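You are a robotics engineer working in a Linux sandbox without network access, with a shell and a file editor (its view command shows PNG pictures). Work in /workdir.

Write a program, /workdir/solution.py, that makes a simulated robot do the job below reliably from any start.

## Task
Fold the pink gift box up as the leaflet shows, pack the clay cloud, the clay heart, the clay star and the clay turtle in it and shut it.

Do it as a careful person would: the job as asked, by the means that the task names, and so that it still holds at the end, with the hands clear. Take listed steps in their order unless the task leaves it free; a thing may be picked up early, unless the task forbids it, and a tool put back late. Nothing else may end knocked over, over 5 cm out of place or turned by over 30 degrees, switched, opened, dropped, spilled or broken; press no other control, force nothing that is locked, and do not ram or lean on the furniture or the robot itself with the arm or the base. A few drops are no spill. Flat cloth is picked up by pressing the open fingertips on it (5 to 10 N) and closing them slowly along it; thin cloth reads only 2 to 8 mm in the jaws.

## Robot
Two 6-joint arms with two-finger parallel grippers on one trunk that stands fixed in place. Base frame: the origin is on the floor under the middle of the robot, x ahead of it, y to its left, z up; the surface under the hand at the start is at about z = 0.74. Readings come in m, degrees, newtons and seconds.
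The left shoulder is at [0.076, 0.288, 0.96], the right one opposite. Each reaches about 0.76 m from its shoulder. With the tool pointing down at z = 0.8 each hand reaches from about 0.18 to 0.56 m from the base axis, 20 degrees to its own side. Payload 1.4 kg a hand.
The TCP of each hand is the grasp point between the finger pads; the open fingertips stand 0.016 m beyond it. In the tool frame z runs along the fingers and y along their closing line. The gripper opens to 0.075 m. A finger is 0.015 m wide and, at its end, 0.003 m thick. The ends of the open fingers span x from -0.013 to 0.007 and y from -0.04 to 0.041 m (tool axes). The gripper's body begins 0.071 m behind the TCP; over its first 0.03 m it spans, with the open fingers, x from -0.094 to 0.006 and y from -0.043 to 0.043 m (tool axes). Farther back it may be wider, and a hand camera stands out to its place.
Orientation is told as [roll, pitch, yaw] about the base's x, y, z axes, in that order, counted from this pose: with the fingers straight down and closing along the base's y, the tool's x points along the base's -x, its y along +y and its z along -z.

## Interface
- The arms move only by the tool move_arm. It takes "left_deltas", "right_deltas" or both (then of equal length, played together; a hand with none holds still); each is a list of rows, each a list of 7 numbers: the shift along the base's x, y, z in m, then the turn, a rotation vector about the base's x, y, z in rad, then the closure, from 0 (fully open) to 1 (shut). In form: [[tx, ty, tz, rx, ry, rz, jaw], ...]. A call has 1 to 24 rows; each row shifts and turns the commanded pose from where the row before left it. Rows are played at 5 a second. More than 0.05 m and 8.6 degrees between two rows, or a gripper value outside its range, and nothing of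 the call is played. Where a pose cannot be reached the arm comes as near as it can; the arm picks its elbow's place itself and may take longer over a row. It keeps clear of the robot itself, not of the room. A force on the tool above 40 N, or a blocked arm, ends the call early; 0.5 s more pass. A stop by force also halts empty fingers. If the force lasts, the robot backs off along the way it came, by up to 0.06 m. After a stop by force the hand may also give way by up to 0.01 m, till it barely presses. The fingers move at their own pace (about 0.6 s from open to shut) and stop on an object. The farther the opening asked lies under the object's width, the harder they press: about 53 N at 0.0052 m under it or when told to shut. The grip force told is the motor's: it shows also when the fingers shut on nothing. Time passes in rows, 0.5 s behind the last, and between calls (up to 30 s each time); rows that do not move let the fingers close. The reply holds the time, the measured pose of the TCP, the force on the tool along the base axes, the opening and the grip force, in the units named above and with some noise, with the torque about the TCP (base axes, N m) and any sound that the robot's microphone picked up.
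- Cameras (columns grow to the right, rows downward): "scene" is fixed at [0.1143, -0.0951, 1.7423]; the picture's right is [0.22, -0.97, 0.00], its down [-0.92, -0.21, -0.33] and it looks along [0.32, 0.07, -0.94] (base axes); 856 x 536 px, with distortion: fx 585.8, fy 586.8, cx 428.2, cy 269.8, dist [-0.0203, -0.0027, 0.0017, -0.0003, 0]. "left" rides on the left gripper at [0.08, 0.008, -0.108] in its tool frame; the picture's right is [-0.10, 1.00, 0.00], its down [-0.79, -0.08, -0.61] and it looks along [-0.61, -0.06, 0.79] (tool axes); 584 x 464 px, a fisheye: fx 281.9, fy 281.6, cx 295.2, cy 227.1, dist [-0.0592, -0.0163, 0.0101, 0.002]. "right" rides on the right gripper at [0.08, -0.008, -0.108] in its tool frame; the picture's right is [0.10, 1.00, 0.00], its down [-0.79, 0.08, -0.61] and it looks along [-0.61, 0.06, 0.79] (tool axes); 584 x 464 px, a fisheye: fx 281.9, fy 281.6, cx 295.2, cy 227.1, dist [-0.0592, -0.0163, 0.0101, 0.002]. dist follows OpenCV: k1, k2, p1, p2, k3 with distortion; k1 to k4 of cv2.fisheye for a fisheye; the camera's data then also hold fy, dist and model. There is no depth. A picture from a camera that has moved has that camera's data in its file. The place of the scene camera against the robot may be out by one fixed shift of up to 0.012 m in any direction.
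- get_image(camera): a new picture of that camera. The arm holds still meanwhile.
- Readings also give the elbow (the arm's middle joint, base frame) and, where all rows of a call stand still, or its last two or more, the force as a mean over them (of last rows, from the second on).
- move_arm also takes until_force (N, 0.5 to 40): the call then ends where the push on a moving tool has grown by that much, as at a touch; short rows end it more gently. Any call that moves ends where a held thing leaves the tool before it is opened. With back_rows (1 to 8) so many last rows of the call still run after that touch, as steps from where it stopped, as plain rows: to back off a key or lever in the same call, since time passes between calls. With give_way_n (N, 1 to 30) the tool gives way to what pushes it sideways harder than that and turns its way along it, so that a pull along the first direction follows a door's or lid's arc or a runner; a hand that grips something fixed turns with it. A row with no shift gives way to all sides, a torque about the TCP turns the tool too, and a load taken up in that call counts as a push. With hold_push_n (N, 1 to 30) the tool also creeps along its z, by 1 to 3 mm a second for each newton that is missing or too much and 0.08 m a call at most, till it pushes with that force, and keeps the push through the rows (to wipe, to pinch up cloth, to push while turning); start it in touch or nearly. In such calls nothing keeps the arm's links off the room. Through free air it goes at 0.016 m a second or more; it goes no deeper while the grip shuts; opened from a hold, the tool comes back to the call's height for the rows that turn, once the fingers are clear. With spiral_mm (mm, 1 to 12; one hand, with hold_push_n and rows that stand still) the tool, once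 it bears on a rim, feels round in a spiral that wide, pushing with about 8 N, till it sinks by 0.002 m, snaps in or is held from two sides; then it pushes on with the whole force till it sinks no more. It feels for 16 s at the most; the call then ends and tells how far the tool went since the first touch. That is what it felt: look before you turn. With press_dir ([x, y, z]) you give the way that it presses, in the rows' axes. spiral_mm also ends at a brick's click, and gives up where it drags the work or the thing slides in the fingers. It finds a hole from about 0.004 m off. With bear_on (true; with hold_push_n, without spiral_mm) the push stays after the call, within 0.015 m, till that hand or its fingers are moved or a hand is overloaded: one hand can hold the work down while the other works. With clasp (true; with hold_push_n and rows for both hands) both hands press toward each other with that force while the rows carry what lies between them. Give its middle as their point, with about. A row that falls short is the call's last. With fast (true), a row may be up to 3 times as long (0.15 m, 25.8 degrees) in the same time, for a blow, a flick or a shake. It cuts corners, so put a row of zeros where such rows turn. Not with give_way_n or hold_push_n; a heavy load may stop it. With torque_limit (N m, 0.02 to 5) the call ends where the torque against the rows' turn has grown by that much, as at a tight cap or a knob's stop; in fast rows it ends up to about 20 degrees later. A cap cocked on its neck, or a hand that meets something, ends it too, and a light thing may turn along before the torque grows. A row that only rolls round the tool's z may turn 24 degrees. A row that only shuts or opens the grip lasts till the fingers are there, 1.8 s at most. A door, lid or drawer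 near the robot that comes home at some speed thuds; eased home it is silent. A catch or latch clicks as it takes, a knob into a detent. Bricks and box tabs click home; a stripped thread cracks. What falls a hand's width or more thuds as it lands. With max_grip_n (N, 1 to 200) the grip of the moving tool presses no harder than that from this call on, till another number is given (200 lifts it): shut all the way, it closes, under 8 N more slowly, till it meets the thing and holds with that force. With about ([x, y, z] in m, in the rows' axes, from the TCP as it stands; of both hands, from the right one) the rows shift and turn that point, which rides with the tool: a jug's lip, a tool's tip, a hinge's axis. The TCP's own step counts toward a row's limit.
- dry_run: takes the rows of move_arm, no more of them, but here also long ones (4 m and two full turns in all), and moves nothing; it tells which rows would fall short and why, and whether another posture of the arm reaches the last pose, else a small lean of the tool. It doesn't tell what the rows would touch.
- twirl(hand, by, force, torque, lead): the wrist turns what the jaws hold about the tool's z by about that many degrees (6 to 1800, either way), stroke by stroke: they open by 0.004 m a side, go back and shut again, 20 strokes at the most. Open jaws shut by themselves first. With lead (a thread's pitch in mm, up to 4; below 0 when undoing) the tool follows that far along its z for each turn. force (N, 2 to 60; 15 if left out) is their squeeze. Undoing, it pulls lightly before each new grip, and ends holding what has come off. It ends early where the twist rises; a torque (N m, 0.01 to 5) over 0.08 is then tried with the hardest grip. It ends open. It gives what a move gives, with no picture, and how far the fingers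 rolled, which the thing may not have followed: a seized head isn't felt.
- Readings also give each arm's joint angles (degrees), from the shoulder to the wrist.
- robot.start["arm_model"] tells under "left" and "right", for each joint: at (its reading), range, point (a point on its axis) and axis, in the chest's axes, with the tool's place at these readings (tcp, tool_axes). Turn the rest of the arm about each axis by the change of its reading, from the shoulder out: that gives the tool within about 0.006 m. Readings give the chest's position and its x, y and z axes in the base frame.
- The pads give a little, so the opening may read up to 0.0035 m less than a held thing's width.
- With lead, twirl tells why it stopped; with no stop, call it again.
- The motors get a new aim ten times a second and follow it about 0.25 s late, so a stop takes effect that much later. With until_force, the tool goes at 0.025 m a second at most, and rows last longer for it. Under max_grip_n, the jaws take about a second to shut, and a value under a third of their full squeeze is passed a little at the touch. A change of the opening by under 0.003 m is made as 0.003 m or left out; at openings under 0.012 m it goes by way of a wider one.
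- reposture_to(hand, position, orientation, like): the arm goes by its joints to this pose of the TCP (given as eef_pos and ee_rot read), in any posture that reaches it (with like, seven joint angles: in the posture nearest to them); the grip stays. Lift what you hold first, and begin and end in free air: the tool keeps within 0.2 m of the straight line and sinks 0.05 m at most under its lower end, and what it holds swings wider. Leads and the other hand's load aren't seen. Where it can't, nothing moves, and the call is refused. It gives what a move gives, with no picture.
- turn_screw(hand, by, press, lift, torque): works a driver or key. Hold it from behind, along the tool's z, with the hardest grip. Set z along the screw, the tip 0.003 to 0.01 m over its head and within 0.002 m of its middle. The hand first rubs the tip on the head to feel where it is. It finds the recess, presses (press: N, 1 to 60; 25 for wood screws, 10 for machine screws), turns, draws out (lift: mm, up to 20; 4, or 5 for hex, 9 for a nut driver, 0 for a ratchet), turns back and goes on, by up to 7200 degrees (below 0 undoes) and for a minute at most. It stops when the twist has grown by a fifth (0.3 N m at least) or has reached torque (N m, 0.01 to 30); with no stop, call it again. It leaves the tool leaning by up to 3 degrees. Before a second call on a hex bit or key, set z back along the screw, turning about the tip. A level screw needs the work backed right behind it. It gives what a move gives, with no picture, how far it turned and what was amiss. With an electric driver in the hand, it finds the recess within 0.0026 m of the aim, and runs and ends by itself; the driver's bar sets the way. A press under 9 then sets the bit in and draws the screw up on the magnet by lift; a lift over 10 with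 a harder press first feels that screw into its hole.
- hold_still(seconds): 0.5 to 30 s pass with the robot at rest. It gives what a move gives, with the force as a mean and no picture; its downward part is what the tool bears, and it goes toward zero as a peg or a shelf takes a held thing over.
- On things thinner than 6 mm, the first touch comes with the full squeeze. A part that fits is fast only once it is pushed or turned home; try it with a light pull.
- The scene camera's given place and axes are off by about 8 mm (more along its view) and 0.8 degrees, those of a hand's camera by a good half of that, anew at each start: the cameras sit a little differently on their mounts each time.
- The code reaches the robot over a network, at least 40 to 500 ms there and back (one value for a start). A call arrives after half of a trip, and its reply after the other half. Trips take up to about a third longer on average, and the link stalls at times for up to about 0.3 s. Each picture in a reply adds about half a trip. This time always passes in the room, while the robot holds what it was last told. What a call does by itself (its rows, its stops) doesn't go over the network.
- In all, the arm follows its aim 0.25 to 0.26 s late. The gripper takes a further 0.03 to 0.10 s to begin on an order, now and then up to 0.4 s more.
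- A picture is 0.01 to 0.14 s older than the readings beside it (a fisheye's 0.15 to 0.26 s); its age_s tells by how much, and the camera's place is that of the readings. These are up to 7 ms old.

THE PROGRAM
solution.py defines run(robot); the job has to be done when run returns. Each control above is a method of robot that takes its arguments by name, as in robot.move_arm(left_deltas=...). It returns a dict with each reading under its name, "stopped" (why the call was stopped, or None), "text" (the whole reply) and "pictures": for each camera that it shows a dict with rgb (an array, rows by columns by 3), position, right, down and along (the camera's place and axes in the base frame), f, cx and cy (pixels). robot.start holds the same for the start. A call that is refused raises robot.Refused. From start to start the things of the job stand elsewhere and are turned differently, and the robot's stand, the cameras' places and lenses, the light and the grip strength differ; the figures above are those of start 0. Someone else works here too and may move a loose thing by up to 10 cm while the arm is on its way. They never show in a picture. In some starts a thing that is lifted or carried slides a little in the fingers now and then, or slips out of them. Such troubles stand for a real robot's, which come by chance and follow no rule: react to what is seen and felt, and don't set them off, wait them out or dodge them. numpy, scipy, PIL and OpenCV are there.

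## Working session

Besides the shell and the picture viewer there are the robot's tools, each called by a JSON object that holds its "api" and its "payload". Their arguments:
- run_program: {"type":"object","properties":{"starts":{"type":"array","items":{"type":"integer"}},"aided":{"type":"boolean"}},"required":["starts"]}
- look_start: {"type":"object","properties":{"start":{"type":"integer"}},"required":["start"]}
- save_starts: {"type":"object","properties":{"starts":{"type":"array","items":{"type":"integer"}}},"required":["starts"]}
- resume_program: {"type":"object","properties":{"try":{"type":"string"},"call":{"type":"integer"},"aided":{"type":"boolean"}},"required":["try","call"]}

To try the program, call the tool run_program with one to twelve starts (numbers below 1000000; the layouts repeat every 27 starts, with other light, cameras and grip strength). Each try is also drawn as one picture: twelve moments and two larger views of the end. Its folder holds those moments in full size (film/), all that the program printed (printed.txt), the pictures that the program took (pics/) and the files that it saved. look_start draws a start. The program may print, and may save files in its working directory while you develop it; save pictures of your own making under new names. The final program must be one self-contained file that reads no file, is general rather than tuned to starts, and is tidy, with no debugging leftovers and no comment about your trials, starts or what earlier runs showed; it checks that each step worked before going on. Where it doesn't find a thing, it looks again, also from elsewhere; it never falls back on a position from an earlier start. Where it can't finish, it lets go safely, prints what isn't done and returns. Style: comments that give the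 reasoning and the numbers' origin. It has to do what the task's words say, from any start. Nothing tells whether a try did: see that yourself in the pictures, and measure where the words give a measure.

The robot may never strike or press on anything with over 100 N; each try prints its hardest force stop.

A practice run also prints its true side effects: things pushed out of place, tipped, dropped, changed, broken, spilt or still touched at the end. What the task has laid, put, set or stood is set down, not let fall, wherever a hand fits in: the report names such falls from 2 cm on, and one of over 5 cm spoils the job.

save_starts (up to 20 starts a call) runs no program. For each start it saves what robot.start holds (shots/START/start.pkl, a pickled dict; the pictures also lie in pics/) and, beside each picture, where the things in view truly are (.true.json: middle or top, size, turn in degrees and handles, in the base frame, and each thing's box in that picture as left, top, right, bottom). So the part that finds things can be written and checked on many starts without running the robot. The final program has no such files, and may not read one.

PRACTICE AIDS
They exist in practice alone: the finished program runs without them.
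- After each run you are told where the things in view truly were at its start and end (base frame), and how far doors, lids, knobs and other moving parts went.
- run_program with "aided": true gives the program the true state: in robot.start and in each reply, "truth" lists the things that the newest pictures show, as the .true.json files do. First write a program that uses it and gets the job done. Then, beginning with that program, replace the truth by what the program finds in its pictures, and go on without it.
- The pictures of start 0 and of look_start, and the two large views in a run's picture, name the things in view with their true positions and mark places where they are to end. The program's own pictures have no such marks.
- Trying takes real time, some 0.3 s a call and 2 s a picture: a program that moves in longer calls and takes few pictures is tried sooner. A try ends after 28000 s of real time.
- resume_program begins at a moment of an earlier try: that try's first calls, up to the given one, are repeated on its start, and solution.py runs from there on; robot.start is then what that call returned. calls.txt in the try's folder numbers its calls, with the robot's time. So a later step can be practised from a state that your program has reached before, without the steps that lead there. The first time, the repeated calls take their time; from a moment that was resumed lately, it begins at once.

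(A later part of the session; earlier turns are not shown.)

```bash
cd /workdir; ls; ls src dev; wc -l src/*.py
```

```text
__pycache__
dev
old
pics
runs
shots
solution.py
src
start0
dev:
calib.pkl
calib.py
calib2.py
dry.py
e1.py
e10.py
e11.py
e12.py
e13.py
e14.py
e15.py
e2.py
e3.py
e4.py
e5.py
e6.py
e7.py
e8.py
e9.py
f.sh
lg.sh
lib.py
mk.sh
old_a_base.py
p1.py
rect.py
sheet.py
stiff.py
t1.py
t10.py
t11.py
t12.py
t13.py
t14.py
t15.py
t16.py
t17.py
t18.py
t19.py
t2.py
t20.py
t3.py
t4.py
t5.py
t6.py
t7.py
t8.py
t9.py
tw.py
twin.py
two.sh
u1.py
u2.py
u3.py
u4.py
v1.py
v2.py
v3.py
x_lab.py
x_ops.py
x_simple.py
x_truth.py

src:
a_base.py
b_card.py
c_arm.py
d_sight.py
e_work.py
f_steps.py
  183 src/a_base.py
  149 src/b_card.py
  266 src/c_arm.py
  389 src/d_sight.py
  339 src/e_work.py
  397 src/f_steps.py
 1723 total
```

```bash
cd /workdir; cat src/a_base.py src/b_card.py
```

```text
import collections
import contextlib
import itertools

import cv2
import numpy as np
from scipy import ndimage
from scipy.spatial.distance import cdist
from scipy.spatial.transform import Rotation

# ---------------------------------------------------------------------------
# Geometry. Lengths are in m, poses are 4 x 4 matrices; most functions also
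# take whole arrays of them.
# ---------------------------------------------------------------------------
AHEAD, LEFT, UP = np.eye(3)
TOOL_DOWN = np.diag([-1.0, 1.0, -1.0])  # the tool's axes at roll = pitch = yaw = 0


class Trouble(Exception):
    """A step cannot go on as planned."""


def turn(rotvec):
    return cv2.Rodrigues(np.asarray(rotvec, float))[0]


def rotvec(matrix):
    return Rotation.from_matrix(matrix).as_rotvec()


def about(axis, degrees):
    turns = Rotation.from_rotvec(np.outer(np.radians(degrees), axis))
    return turns.as_matrix().reshape(np.shape(degrees) + (3, 3))


def pose(rotation, position=(0, 0, 0)):
    out = np.zeros(np.broadcast_shapes(np.shape(rotation)[:-2], np.shape(position)[:-1]) + (4, 4))
    out[..., :3, :3], out[..., :3, 3], out[..., 3, 3] = rotation, position, 1
    return out


def shift(vector):
    return pose(np.eye(3), vector)


def inverse(frame):
    return np.linalg.inv(frame)


def apply(frame, points):
    if np.ndim(points) == 1:
        return frame[..., :3, :3] @ points + frame[..., :3, 3]
    return points @ np.swapaxes(frame[..., :3, :3], -1, -2) + frame[..., None, :3, 3]


def hinge(point, axis, degrees):
    rotation = turn(np.radians(degrees) * np.asarray(axis))
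    return pose(rotation, point - rotation @ point)


def between(a, b, share):
    return pose(turn(share * rotvec(b[:3, :3] @ a[:3, :3].T)) @ a[:3, :3],
                a[:3, 3] + share * (b[:3, 3] - a[:3, 3]))


def gap(a, b):
    """Shift and turn, in the common axes, that lead from pose a to pose b."""
    return np.concatenate([b[:3, 3] - a[:3, 3], rotvec(b[:3, :3] @ a[:3, :3].T)])


def norm(vector):
    return np.linalg.norm(vector, axis=-1)


def unit(vector):
    return np.asarray(vector, float) / norm(vector)[..., None]


def dot(a, b):
    return (a * b).sum(-1)


def sincos(degrees):
    return np.sin(np.radians(degrees)), np.cos(np.radians(degrees))


class Chain:
    """One arm: a yaw joint, three pitch joints in one upright plane, a wrist yaw and a roll."""
    REAL = [0, 1, 3, 4, 5, 6]  # the third of the seven readings belongs to no joint

    def __init__(self, model, chest):
        at = np.radians(model["at"])[self.REAL]
        points = np.array(model["point"])[self.REAL] + chest
        self.low, self.high = np.radians(model["range"])[self.REAL].T
        self.foot = points[0] * [1, 1, 0]
        # The axes of the last two joints meet in the wrist's centre.
        axes = unit(np.array(model["axis"])[self.REAL])
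        wrist = points[4] + axes[4] * ((points[5] - points[4]) @ axes[4])
        self.wrist = np.array(model["tool_axes"]) @ (wrist - chest - model["tcp"])
        # Places in the arm's plane are complex numbers: outward + i * upward.
        flat = [(p - self.foot) @ (np.cross(axes[1], UP) + 1j * UP) for p in (*points[1:4], wrist)]
        self.shoulder = flat[0]
        self.links = np.diff(flat) * np.exp(1j * np.cumsum(at[1:4]))

    def forward(self, joints):
        """The tool's pose; shoulder, elbow, wrist joint and wrist centre; the joints' axes."""
        sin, cos = np.sin(joints)[..., None], np.cos(joints)[..., None]
        out = cos[..., 0, :] * AHEAD + sin[..., 0, :] * LEFT
        across = cos[..., 0, :] * LEFT - sin[..., 0, :] * AHEAD
        pitches = np.exp(-1j * np.cumsum(joints[..., 1:4], -1))
        flat = self.shoulder + (self.links * pitches) @ np.triu(np.ones((3, 4)), 1)
        points = self.foot + flat.real[..., None] * out[..., None, :] + flat.imag[..., None] * UP
        fifth = pitches[..., 2:].real * out + pitches[..., 2:].imag * UP
        straight = pitches[..., 2:].real * UP - pitches[..., 2:].imag * out
        z = straight * sin[..., 4, :] + across * cos[..., 4, :]
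        side = straight * cos[..., 4, :] - across * sin[..., 4, :]
        rotation = np.stack([cos[..., 5, :] * fifth - sin[..., 5, :] * side,
                             -sin[..., 5, :] * fifth - cos[..., 5, :] * side, z], -1)
        tool = pose(rotation, points[..., 3, :] - rotation @ self.wrist)
        return tool, points, np.stack([UP + 0 * z, across, across, across, fifth, z], -2)

    def solve(self, tool):
        """The joints for a pose, and the degrees that the elbow has to spare before it is straight."""
        wrist = apply(tool, self.wrist) - self.foot
        yaw = np.arctan2(wrist[..., 1], wrist[..., 0])
        level = (tool[..., 0, :3] + 1j * tool[..., 1, :3]) * np.exp(-1j * yaw)[..., None]
        out, across, up = level.real, level.imag, tool[..., 2, :3]  # of the tool's three axes
        pitch = np.pi - np.arctan2(out[..., 2], -up[..., 2])
        fifth = np.cos(pitch)[..., None] * out - np.sin(pitch)[..., None] * up  # in tool axes
        span = norm(wrist[..., :2]) + 1j * wrist[..., 2] - self.links[2] * np.exp(-1j * pitch) - self.shoulder
        upper, lower = np.abs(self.links[:2])
        cosine = (abs(span) ** 2 - upper ** 2 - lower ** 2) / (2 * upper * lower)
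        bend = np.arccos(np.clip(cosine, -1, 1))
        rise = np.angle(span) + np.angle(upper + lower * np.exp(1j * bend))
        second = np.angle(self.links[0]) - rise
        third = np.angle(self.links[1]) - (rise - bend) - second
        joints = np.stack([yaw, second, third, pitch - second - third, np.arccos(np.clip(across[..., 2], -1, 1)),
                           np.arctan2(-fifth[..., 1], fifth[..., 0])], -1)
        return joints, np.degrees(2 * (0.97 - cosine))

    def jacobian(self, joints, point):
        """How a point of the tool moves with each joint (6 x 3); times a force, the motors' torques."""
        _, points, axes = self.forward(joints)
        return np.cross(axes, point - np.array([self.foot, *points, points[3]]))


class View:
    """One picture with its lens; frame is the camera's pose as told."""

    def __init__(self, picture):
        self.rgb = picture["rgb"]
        axes = np.array([picture["right"], picture["down"], picture["along"]], float).T
        self.frame = pose(Rotation.from_matrix(axes).as_matrix(), picture["position"])
        self.focal = np.array([picture["f"], picture.get("fy", picture["f"])])
        self.centre = np.array([picture["cx"], picture["cy"]])
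        self.fisheye = picture.get("model") == "fisheye"
        self.dist = np.append(picture.get("dist", []), np.zeros(5))[:5]

    def project(self, points):
        """Pixels of points given in the camera's axes."""
        k = self.dist
        xy, z = points[..., :2], points[..., 2]
        if self.fisheye:
            r = np.maximum(np.hypot(xy[..., 0], xy[..., 1]), 1e-9)
            t = np.minimum(np.arctan2(r, z), 1.5)
            s = t * t
            flat = xy * (t * (1 + s * (k[0] + s * (k[1] + s * (k[2] + s * k[3])))) / r)[..., None]
        else:
            a, b = np.moveaxis(np.clip(xy / np.maximum(z, 1e-3)[..., None], -1.8, 1.8), -1, 0)
            s = a * a + b * b
            radial = 1 + s * (k[0] + s * (k[1] + s * k[4]))
            flat = np.stack([a * radial + 2 * k[2] * a * b + k[3] * (s + 2 * a * a),
                             b * radial + k[2] * (s + 2 * b * b) + 2 * k[3] * a * b], -1)
        return flat * self.focal + self.centre

    def rays(self, pixels):
        """Unit rays, in the camera's axes, through these pixels."""
        flat = ((np.asarray(pixels, float) - self.centre) / self.focal).reshape(-1, 1, 2)
        if self.fisheye:
            flat = cv2.fisheye.undistortPoints(flat, np.eye(3), self.dist[:4])
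        else:
            flat = cv2.undistortPoints(flat, np.eye(3), self.dist)
        return unit(np.column_stack([flat[:, 0], np.ones(len(flat))]))


# ---------------------------------------------------------------------------
# The card. Its own axes: origin on the table under the middle of the box's
# floor, x toward the lid, y to the left, z up. The cut is given in mm, as
# measured on rectified pictures of the flat blank.
# ---------------------------------------------------------------------------
TABLE = 0.74
CARD = 0.0028  # thickness


def mirrored(half):
    return half + [(x, -y) for x, y in half[::-1]]


def cut():
    """Each panel: parent, the middle of its crease, the way it lies from there, outline."""
    panels = {
        "floor": (None, (0, 0), (1, 0), mirrored([(81.5, 76.5), (-81.5, 76.5)])),
        "front": ("floor", (-81.5, 0), (-1, 0), mirrored([(-81.5, 77.7), (-132.5, 77.7)])),
        "rim": ("front", (-132.5, 0), (-1, 0), mirrored([(-132.5, 73.5), (-139.5, 73.5)])),
        "inner": ("rim", (-139.5, 0), (-1, 0), mirrored(
            [(-139.5, 73.5), (-187.8, 70.5), (-187.8, 59), (-190.6, 57.5), (-190.6, 25.5), (-187.8, 24)])),
        "back": ("floor", (81.5, 0), (1, 0), mirrored([(132.5, 77.7), (81.5, 77.7)])),
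        "lid": ("back", (132.5, 0), (1, 0), mirrored([(286, 73), (132.5, 73)])),
        "flap": ("lid", (286, 0), (1, 0), mirrored([(329.5, 56), (286, 67)])),
    }
    for name, s in (("left", 1), ("right", -1)):
        def side(outline):
            return [(x, s * y) for x, y in outline][::s]
        panels[name + " side"] = ("floor", (0, s * 76.5), (0, s), side(
            [(79, 76.5), (79, 127.8), (-79, 127.8), (-79, 76.5)]))
        panels[name + " front ear"] = (name + " side", (-78, s * 102.5), (-1, 0), side(
            [(-79, 79), (-79, 126), (-118, 126), (-137.5, 116), (-137.5, 79)]))
        panels[name + " back ear"] = (name + " side", (78, s * 102.5), (1, 0), side(
            [(136.5, 80), (136.5, 116), (117, 126), (79, 126), (79, 80)]))
        panels[name + " wing"] = ("lid", (209, s * 71.8), (0, s), side(
            [(278.8, 73), (263.7, 115.2), (187, 115), (172, 109), (158, 100), (145, 88), (139, 73)]))
    return panels


class Panel:
    def __init__(self, parent, crease, outward, outline):
        self.parent = parent
        self.crease = np.array([crease[0] / 1000, crease[1] / 1000, CARD / 2])
        self.outward = np.array([*outward, 0.0])
        self.axis = np.cross(self.outward, UP)  # a positive angle folds the panel up
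        # Crease axes: x outward, y along the crease, z to the box's inside.
        self.axes = pose(np.column_stack([self.outward, -self.axis, UP]), self.crease)
        self.outline = np.array(outline) / 1000  # anticlockwise
        # The convex hull as eight half planes (normal, offset); some come twice.
        hull = cv2.convexHull(self.outline.astype("float32"))[:, 0].astype(float)
        normals = unit((np.roll(hull, -1, 0) - hull)[:, ::-1] * [1, -1])
        self.bounds = np.resize(np.column_stack([normals, dot(normals, hull)]), (8, 3))
        rim = np.vstack([np.linspace(a, b, 1 + int(norm(b - a) / 0.03), endpoint=False)
                         for a, b in zip(hull, np.roll(hull, -1, 0))])
        self.rim = np.column_stack([rim, np.zeros(len(rim))])

    def holds(self, points):
        """Which of these points of the flat blank lie on this panel."""
        x, y = points[..., 0, None], points[..., 1, None]
        (ax, ay), (bx, by) = self.outline.T, np.roll(self.outline, -1, 0).T
        crossed = ((ay > y) != (by > y)) & (x < ax + (y - ay) * (bx - ax) / (by - ay + 1e-12))
        return crossed.sum(-1) % 2 == 1


PANELS = {name: Panel(*data) for name, data in cut().items()}
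NAMES = list(PANELS)
FOLDS = NAMES[1:]
BOUNDS = np.array([panel.bounds.T for panel in PANELS.values()])


def outlines():
    """Points along the cut edges and creases: panel number, place, outward normal, and whether it is a cut edge."""
    found = []
    for number, panel in enumerate(PANELS.values()):
        for a, b in zip(panel.outline, np.roll(panel.outline, -1, 0)):
            count, normal = round(norm(b - a) / 0.007), unit([b[1] - a[1], a[0] - b[0]])
            for point in np.linspace(a, b, 2 * count + 1)[1::2]:
                is_cut = not any(other.holds(point + 0.0008 * normal) for other in PANELS.values())
                if is_cut or panel.parent and PANELS[panel.parent].holds(point + 0.0008 * normal):
                    found.append((number, [*point, 0], [*normal, 0], is_cut))
    return map(np.array, zip(*found))


EDGE_PANEL, EDGE_POINT, EDGE_NORMAL, EDGE_CUT = outlines()


def place_at(x, y, heading):
    return pose(about(UP, heading), np.stack(np.broadcast_arrays(x, y, TABLE), -1))


def flat_place(frame):
    return np.array([*frame[:2, 3], np.degrees(np.arctan2(frame[1, 0], frame[0, 0]))])


def kept(deepest):
    """The angle at which a crease rests after it was held for some seconds at this angle.

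    Measured: it is elastic for 13 degrees, and springs back by half a degree more for each degree it keeps.
    """
    return max(0.0, (deepest - 13) / 1.52)


class Card:
    """The floor's pose and every crease's angle in degrees."""

    def __init__(self, frame, angles=None):
        self.frame = frame
        self.angles = dict.fromkeys(FOLDS, 0.0) | (angles or {})
        self.frames = {"floor": frame}  # for each panel, from the flat blank to where it now is
        for name in FOLDS:
            panel = PANELS[name]
            self.frames[name] = self.frames[panel.parent] @ hinge(panel.crease, panel.axis, self.angles[name])
        self.onto = np.array(list(self.frames.values()))
        self.into = inverse(self.onto)

    def bent(self, angles):
        return Card(self.frame, self.angles | angles)

    def at(self, frame):
        return Card(frame, self.angles)

    def toward(self, other, share):
        return Card(between(self.frame, other.frame, share),
                    {name: angle + share * (other.angles[name] - angle) for name, angle in self.angles.items()})

    def axes(self, name):
        """The crease axes of a panel as they have turned with it."""
        return self.frames[name] @ PANELS[name].axes

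    def rims(self):
        return np.vstack([apply(self.frames[name], panel.rim) for name, panel in PANELS.items()])

    def clearance(self, balls, ignore=()):
        """How far these balls (x, y, z, radius) are from the card."""
        heeded = [name not in ignore for name in NAMES]
        local = apply(self.into[heeded], balls[:, :3])
        beside = (local[..., :2] @ BOUNDS[heeded, :2] - BOUNDS[heeded, 2:]).max(-1, initial=0)
        over = np.maximum(np.abs(local[..., 2] - CARD / 2) - CARD / 2, 0)
        return (np.hypot(beside, over) - balls[:, 3]).min(initial=1)

    def ranges(self, eye, points):
        """For the rays from the eye to these points: at what share of the way they first meet the card."""
        start, ends = apply(self.into, eye)[:, None], apply(self.into, points)
        shares = (CARD / 2 - start[..., 2]) / (ends[..., 2] - start[..., 2] + 1e-12)
        met = start[..., :2] + shares[..., None] * (ends - start)[..., :2]
        inside = (met @ BOUNDS[:, :2] - BOUNDS[:, 2:]).max(-1) < 0.001
        return np.where(inside & (shares > 0), shares, np.inf).min(0)
```

```bash
cd /workdir; cat src/c_arm.py
```

```text
# ---------------------------------------------------------------------------
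# The arms
# ---------------------------------------------------------------------------
OPEN = 0.075
TIP = np.array([0.0, 0.0, 0.016])  # between the fingers' ends, in tool axes
GAINS = np.array([80, 80, 80, 10, 10, 10.0])  # N m per rad by which a joint yields
LAG = np.radians([0.3, 0.55, 0.55, 0.4, 0.42, 0.38])  # how far friction keeps a joint behind
STAND = (0.18, 0.93)  # the plate that the arms stand on ends at this x and lies under this z
# The parts of a hand that stick out most, as balls: camera, the body's corners, motor, wrist, fingertips.
BULK = np.array([(0.085, 0, -0.112, 0.022), *[(x, y, -0.086, 0.016) for x in (-0.08, -0.008) for y in (-0.028, 0.028)],
                 (-0.044, 0, -0.14, 0.034), (-0.044, 0, -0.185, 0.042), (0, 0, -0.02, 0.01)])


def hand_balls(opening, tool=np.eye(4)):
    """The gripper as balls (x, y, z, radius)."""
    balls = []
    for depth in (0.001, 0.012, 0.026, 0.042, 0.06, 0.076):
        # A finger is a pyramid: its back slants by 45 degrees, its outer face by 16.
        radius = 0.0015 + 0.145 * depth
        for x in np.linspace(0.006 - radius, radius - 0.009 - depth, 2 + int(depth / 0.018)):
            balls += [(x, s * (opening / 2 + radius), TIP[2] - depth, radius) for s in (1, -1)]
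    balls += [(x, y, -0.086, 0.016) for x in (-0.08, -0.056, -0.032, -0.008) for y in (-0.028, 0, 0.028)]
    balls += [(-0.044, 0, z, 0.034) for z in (-0.115, -0.14, -0.166)]  # the motor
    balls += [(x, 0, -0.115, 0.01) for x in (0, 0.02, 0.04, 0.06)] + [BULK[0]]  # the camera on its stalk
    return moved(np.array(balls), tool)


def moved(balls, frame):
    return np.column_stack([apply(frame, balls[:, :3]), balls[:, 3]])


def apart(balls, others):
    return (cdist(balls[:, :3], others[:, :3]) - balls[:, 3:] - others[:, 3]).min(initial=1)


def from_stand(points):
    return np.maximum(points[..., 0] - STAND[0], points[..., 2] - STAND[1])


def backed(tool, distance):
    return tool @ shift([0, 0, -distance])


class Aim:
    """A pose of the tool, the force that a point of it is to put on the world there, and the jaws' opening."""

    def __init__(self, tool, force=(0, 0, 0), point=TIP, opening=None):
        self.tool, self.force, self.point = tool, np.array(force, float), np.array(point, float)
        self.opening = opening

    def toward(self, other, share):
        opening = None if other.opening is None else self.opening + share * (other.opening - self.opening)
        return Aim(between(self.tool, other.tool, share), self.force + share * (other.force - self.force),
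                   other.point, opening)

    def within(self, frame):
        """This aim, which was given in the axes of a frame."""
        return Aim(frame @ self.tool, frame[:3, :3] @ self.force, self.point, self.opening)

    def pushing(self, force):
        return Aim(self.tool, force, self.point, self.opening)


class Arm:
    def __init__(self, name, start):
        self.name = name
        self.side = 1 if name == "left" else -1
        self.chain = Chain(start["arm_model"][name], np.array(start["chest position"]))
        self.offsets = np.zeros(6)  # true joints minus read joints
        self.trim = np.zeros(6)  # what the command needs besides, as learnt from the readings
        self.note(start)
        self.mount = inverse(self.reading) @ View(start["pictures"][name]).frame
        self.wanted_opening = OPEN
        self.restart()

    def note(self, reply):
        angles = Rotation.from_euler("xyz", reply[self.name + "_ee_rot"], degrees=True)
        self.reading = pose(angles.as_matrix() @ TOOL_DOWN, reply[self.name + "_eef_pos"])
        self.joints = self.chain.solve(self.reading)[0]
        self.opening = reply[self.name + "_opening"]

    def restart(self):
        """After a stop the robot counts the next rows from where the tool stands."""
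        self.command = self.reading
        self.goal = self.loaded = self.joints
        self.way = np.zeros(6)
        self.force, self.point = np.zeros(3), TIP

    @property
    def tool(self):
        return self.chain.forward(self.joints + self.offsets)[0]

    @property
    def aim(self):
        return Aim(self.chain.forward(self.goal + self.offsets)[0], self.force, self.point, self.wanted_opening)

    def solve(self, tool):
        """True joints for a pose, and the degrees to spare; the robot limits the joints as it reads them."""
        joints, spare = self.chain.solve(tool)
        read = joints - self.offsets
        room = np.minimum(np.minimum(joints, read) - self.chain.low, self.chain.high - np.maximum(joints, read))
        return joints, np.minimum(spare, np.degrees(room.min(-1)))

    def spare(self, tool):
        return self.solve(tool)[1]

    def command_for(self, aim):
        """The pose to ask for: beyond the aim by what the soft joints yield and their friction takes."""
        joints = self.chain.solve(aim.tool)[0]
        self.goal, self.force, self.point = joints - self.offsets, aim.force, aim.point
        if aim.opening is not None:
            self.wanted_opening = aim.opening
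        loaded = self.goal + self.chain.jacobian(joints, apply(aim.tool, aim.point)) @ aim.force / GAINS
        self.way = np.clip(self.way + (loaded - self.loaded) / np.radians(0.25), -1, 1)
        self.loaded = loaded
        return self.chain.forward(np.clip(loaded + self.trim + LAG * self.way, self.chain.low, self.chain.high))[0]

    def balls(self, joints=None, hand=None):
        """The whole arm as balls, at these true joints or where it was sent."""
        tool, (shoulder, elbow, wrist, centre), _ = self.chain.forward(
            self.goal + self.offsets if joints is None else joints)
        links = np.vstack([np.linspace(shoulder, elbow, 5)[2:], np.linspace(elbow, wrist, 6)[1:],
                           (wrist + centre) / 2])
        return np.vstack([moved(hand_balls(self.wanted_opening) if hand is None else hand, tool),
                          np.column_stack([links, np.full(len(links), 0.042)])])


def route(arm, end, clearance, margin=0.02):
    """Joint waypoints to the end; near its ends a route may be as tight as they are."""
    chain, start = arm.chain, arm.goal + arm.offsets
    ends = [(joints, clearance(joints)) for joints in (start, end)]
    levers = np.array([0.45, 0.45, 0.4, 0.25, 0.2, 0.12])  # m of the hand's way for each rad

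    def length(*path):
        return norm(np.diff(path, axis=0) * levers).sum()

    def free(a, b):
        count = int(length(a, b) / 0.012) + 1
        for share in sorted(np.arange(1, count + 1) / count, key=lambda share: abs(share - 0.5)):
            joints = a + share * (b - a)
            if clearance(joints) < min(margin, *(tight - 0.002 + 0.15 * length(joints, q) for q, tight in ends)):
                return False
        return True

    def exits(joints):
        """The pose itself, and places straight back from it or above it that can be had freely."""
        tool = chain.forward(joints)[0]
        found = [[joints]]
        for way in (UP, -tool[:3, 2]):
            path = [joints]
            for distance in (0.02, 0.05, 0.09, 0.14):
                farther, spare = arm.solve(shift(way * distance) @ tool)
                if spare < 3 or not free(path[-1], farther):
                    break
                path = path + [farther]
                found.append(path)
        return found

    outs, ins = exits(start), [path[::-1] for path in exits(end)]
    for out, back in sorted(itertools.product(outs, ins), key=lambda pair: length(*pair[0], *pair[1])):
        if free(out[-1], back[0]):
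            return out + back
    chance = np.random.default_rng(0)
    for attempt in range(900):
        out, back = outs[chance.integers(len(outs))], ins[chance.integers(len(ins))]
        via = (out[-1] + back[0]) / 2 + chance.normal(size=6) * (0.03 + attempt / 6000) / levers
        if arm.spare(chain.forward(via)[0]) > 5 and (via > chain.low).all() and (via < chain.high).all() \
                and clearance(via) > margin and free(out[-1], via) and free(via, back[0]):
            return out + [via] + back
    raise Trouble(f"no free way for the {arm.name} arm")


class Rig:
    """Both arms, moved by aims in the true base frame."""

    def __init__(self, robot):
        self.robot = robot
        self.left, self.right = self.arms = Arm("left", robot.start), Arm("right", robot.start)
        self.heard = ""

    def other(self, arm):
        return self.right if arm is self.left else self.left

    def move(self, paths, step=0.012, rest=0, **options):
        """Takes each arm through its aims, in step with the other; step is the way per row in m."""
        paths = {arm: aims if isinstance(aims, list) else [aims] for arm, aims in paths.items()}
        for arm, aims in paths.items():
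            if arm.spare(np.array([aim.tool for aim in aims])).min() < -3:
                raise Trouble(f"the {arm.name} hand cannot reach that far")
        rows = {arm: [] for arm in paths}
        for number in range(max(map(len, paths.values()))):
            legs = {arm: (arm.aim, aims[min(number, len(aims) - 1)]) for arm, aims in paths.items()}
            count = 1 + int(max(max(norm(gap(a.tool, b.tool) * [1, 1, 1, 0.15, 0.15, 0.15]) / step,
                                    norm(b.force - a.force) / 8) for a, b in legs.values()))
            for share in np.arange(1, count + 1) / count:
                self.add_rows(rows, {arm: arm.command_for(a.toward(b, share)) for arm, (a, b) in legs.items()})
        for _ in range(rest):
            self.add_rows(rows, {arm: arm.command for arm in paths})
        self.play(rows, options)

    @staticmethod
    def add_rows(rows, commands):
        deltas = {arm: gap(arm.command, command) for arm, command in commands.items()}
        # A row may be 0.05 m and 0.15 rad long.
        count = 1 + int(max(max(norm(d[:3]) / 0.049, norm(d[3:]) / 0.148) for d in deltas.values()))
        for arm, delta in deltas.items():
            rows[arm] += [[*map(float, delta / count), float(np.clip(1 - arm.wanted_opening / OPEN, 0, 1))]] * count
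            arm.command = commands[arm]

    def play(self, rows, options):
        total = len(next(iter(rows.values())))
        size = -(-total // -(-total // 24))
        for first in range(0, total, size):
            try:
                reply = self.robot.move_arm(
                    **{arm.name + "_deltas": rows[arm][first:first + size] for arm in rows}, **options)
                why = reply["stopped"] or next((key for key in reply if "out of reach" in key), None)
            except self.robot.Refused as refusal:
                reply, why = self.robot.hold_still(seconds=0.5), str(refusal)
            self.note(reply)
            if why:
                for arm in rows:
                    arm.restart()
                raise Trouble(why)

    def note(self, reply):
        self.heard += reply.get("heard") or ""
        for arm in self.arms:
            arm.note(reply)

    def wait(self, seconds):
        self.note(self.robot.hold_still(seconds=seconds))

    def settle(self, arm, within=0.0015):
        """In free air: brings the fingertips nearer to their aim than friction left them."""
        for _ in range(3):
            if norm(apply(arm.tool, TIP) - apply(arm.aim.tool, TIP)) < within:
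                return
            miss = np.clip(arm.goal - arm.joints, -0.02, 0.02)
            arm.way = np.where(np.abs(miss) > np.radians(0.15), np.sign(miss), arm.way)
            arm.trim = np.clip(arm.trim + miss, -0.03, 0.03)
            self.move({arm: arm.aim}, rest=1)

    def jaws(self, arm, opening, **options):
        arm.wanted_opening = opening
        self.move({arm: arm.aim}, rest=3, **options)

    def steer(self, arm, aim, force, most=8.0):
        """Takes a fingertip to its aim against a load, by pushing harder while it lags; gives the force it took."""
        for _ in range(3):
            try:
                self.move({arm: aim.pushing(force)}, step=0.008)
            except Trouble as trouble:
                # Card that slides between the fingers counts for the robot as a lost load.
                if "left the tool" not in str(trouble):
                    raise
            place = apply(aim.tool, aim.point)
            miss = place - apply(arm.tool, aim.point)
            if norm(miss) < 0.002:
                break
            levers = arm.chain.jacobian(arm.joints + arm.offsets, place)
            force = force + 0.7 * np.linalg.solve(levers.T / GAINS @ levers, miss)
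            force *= min(1, most / norm(force))
        return force
```

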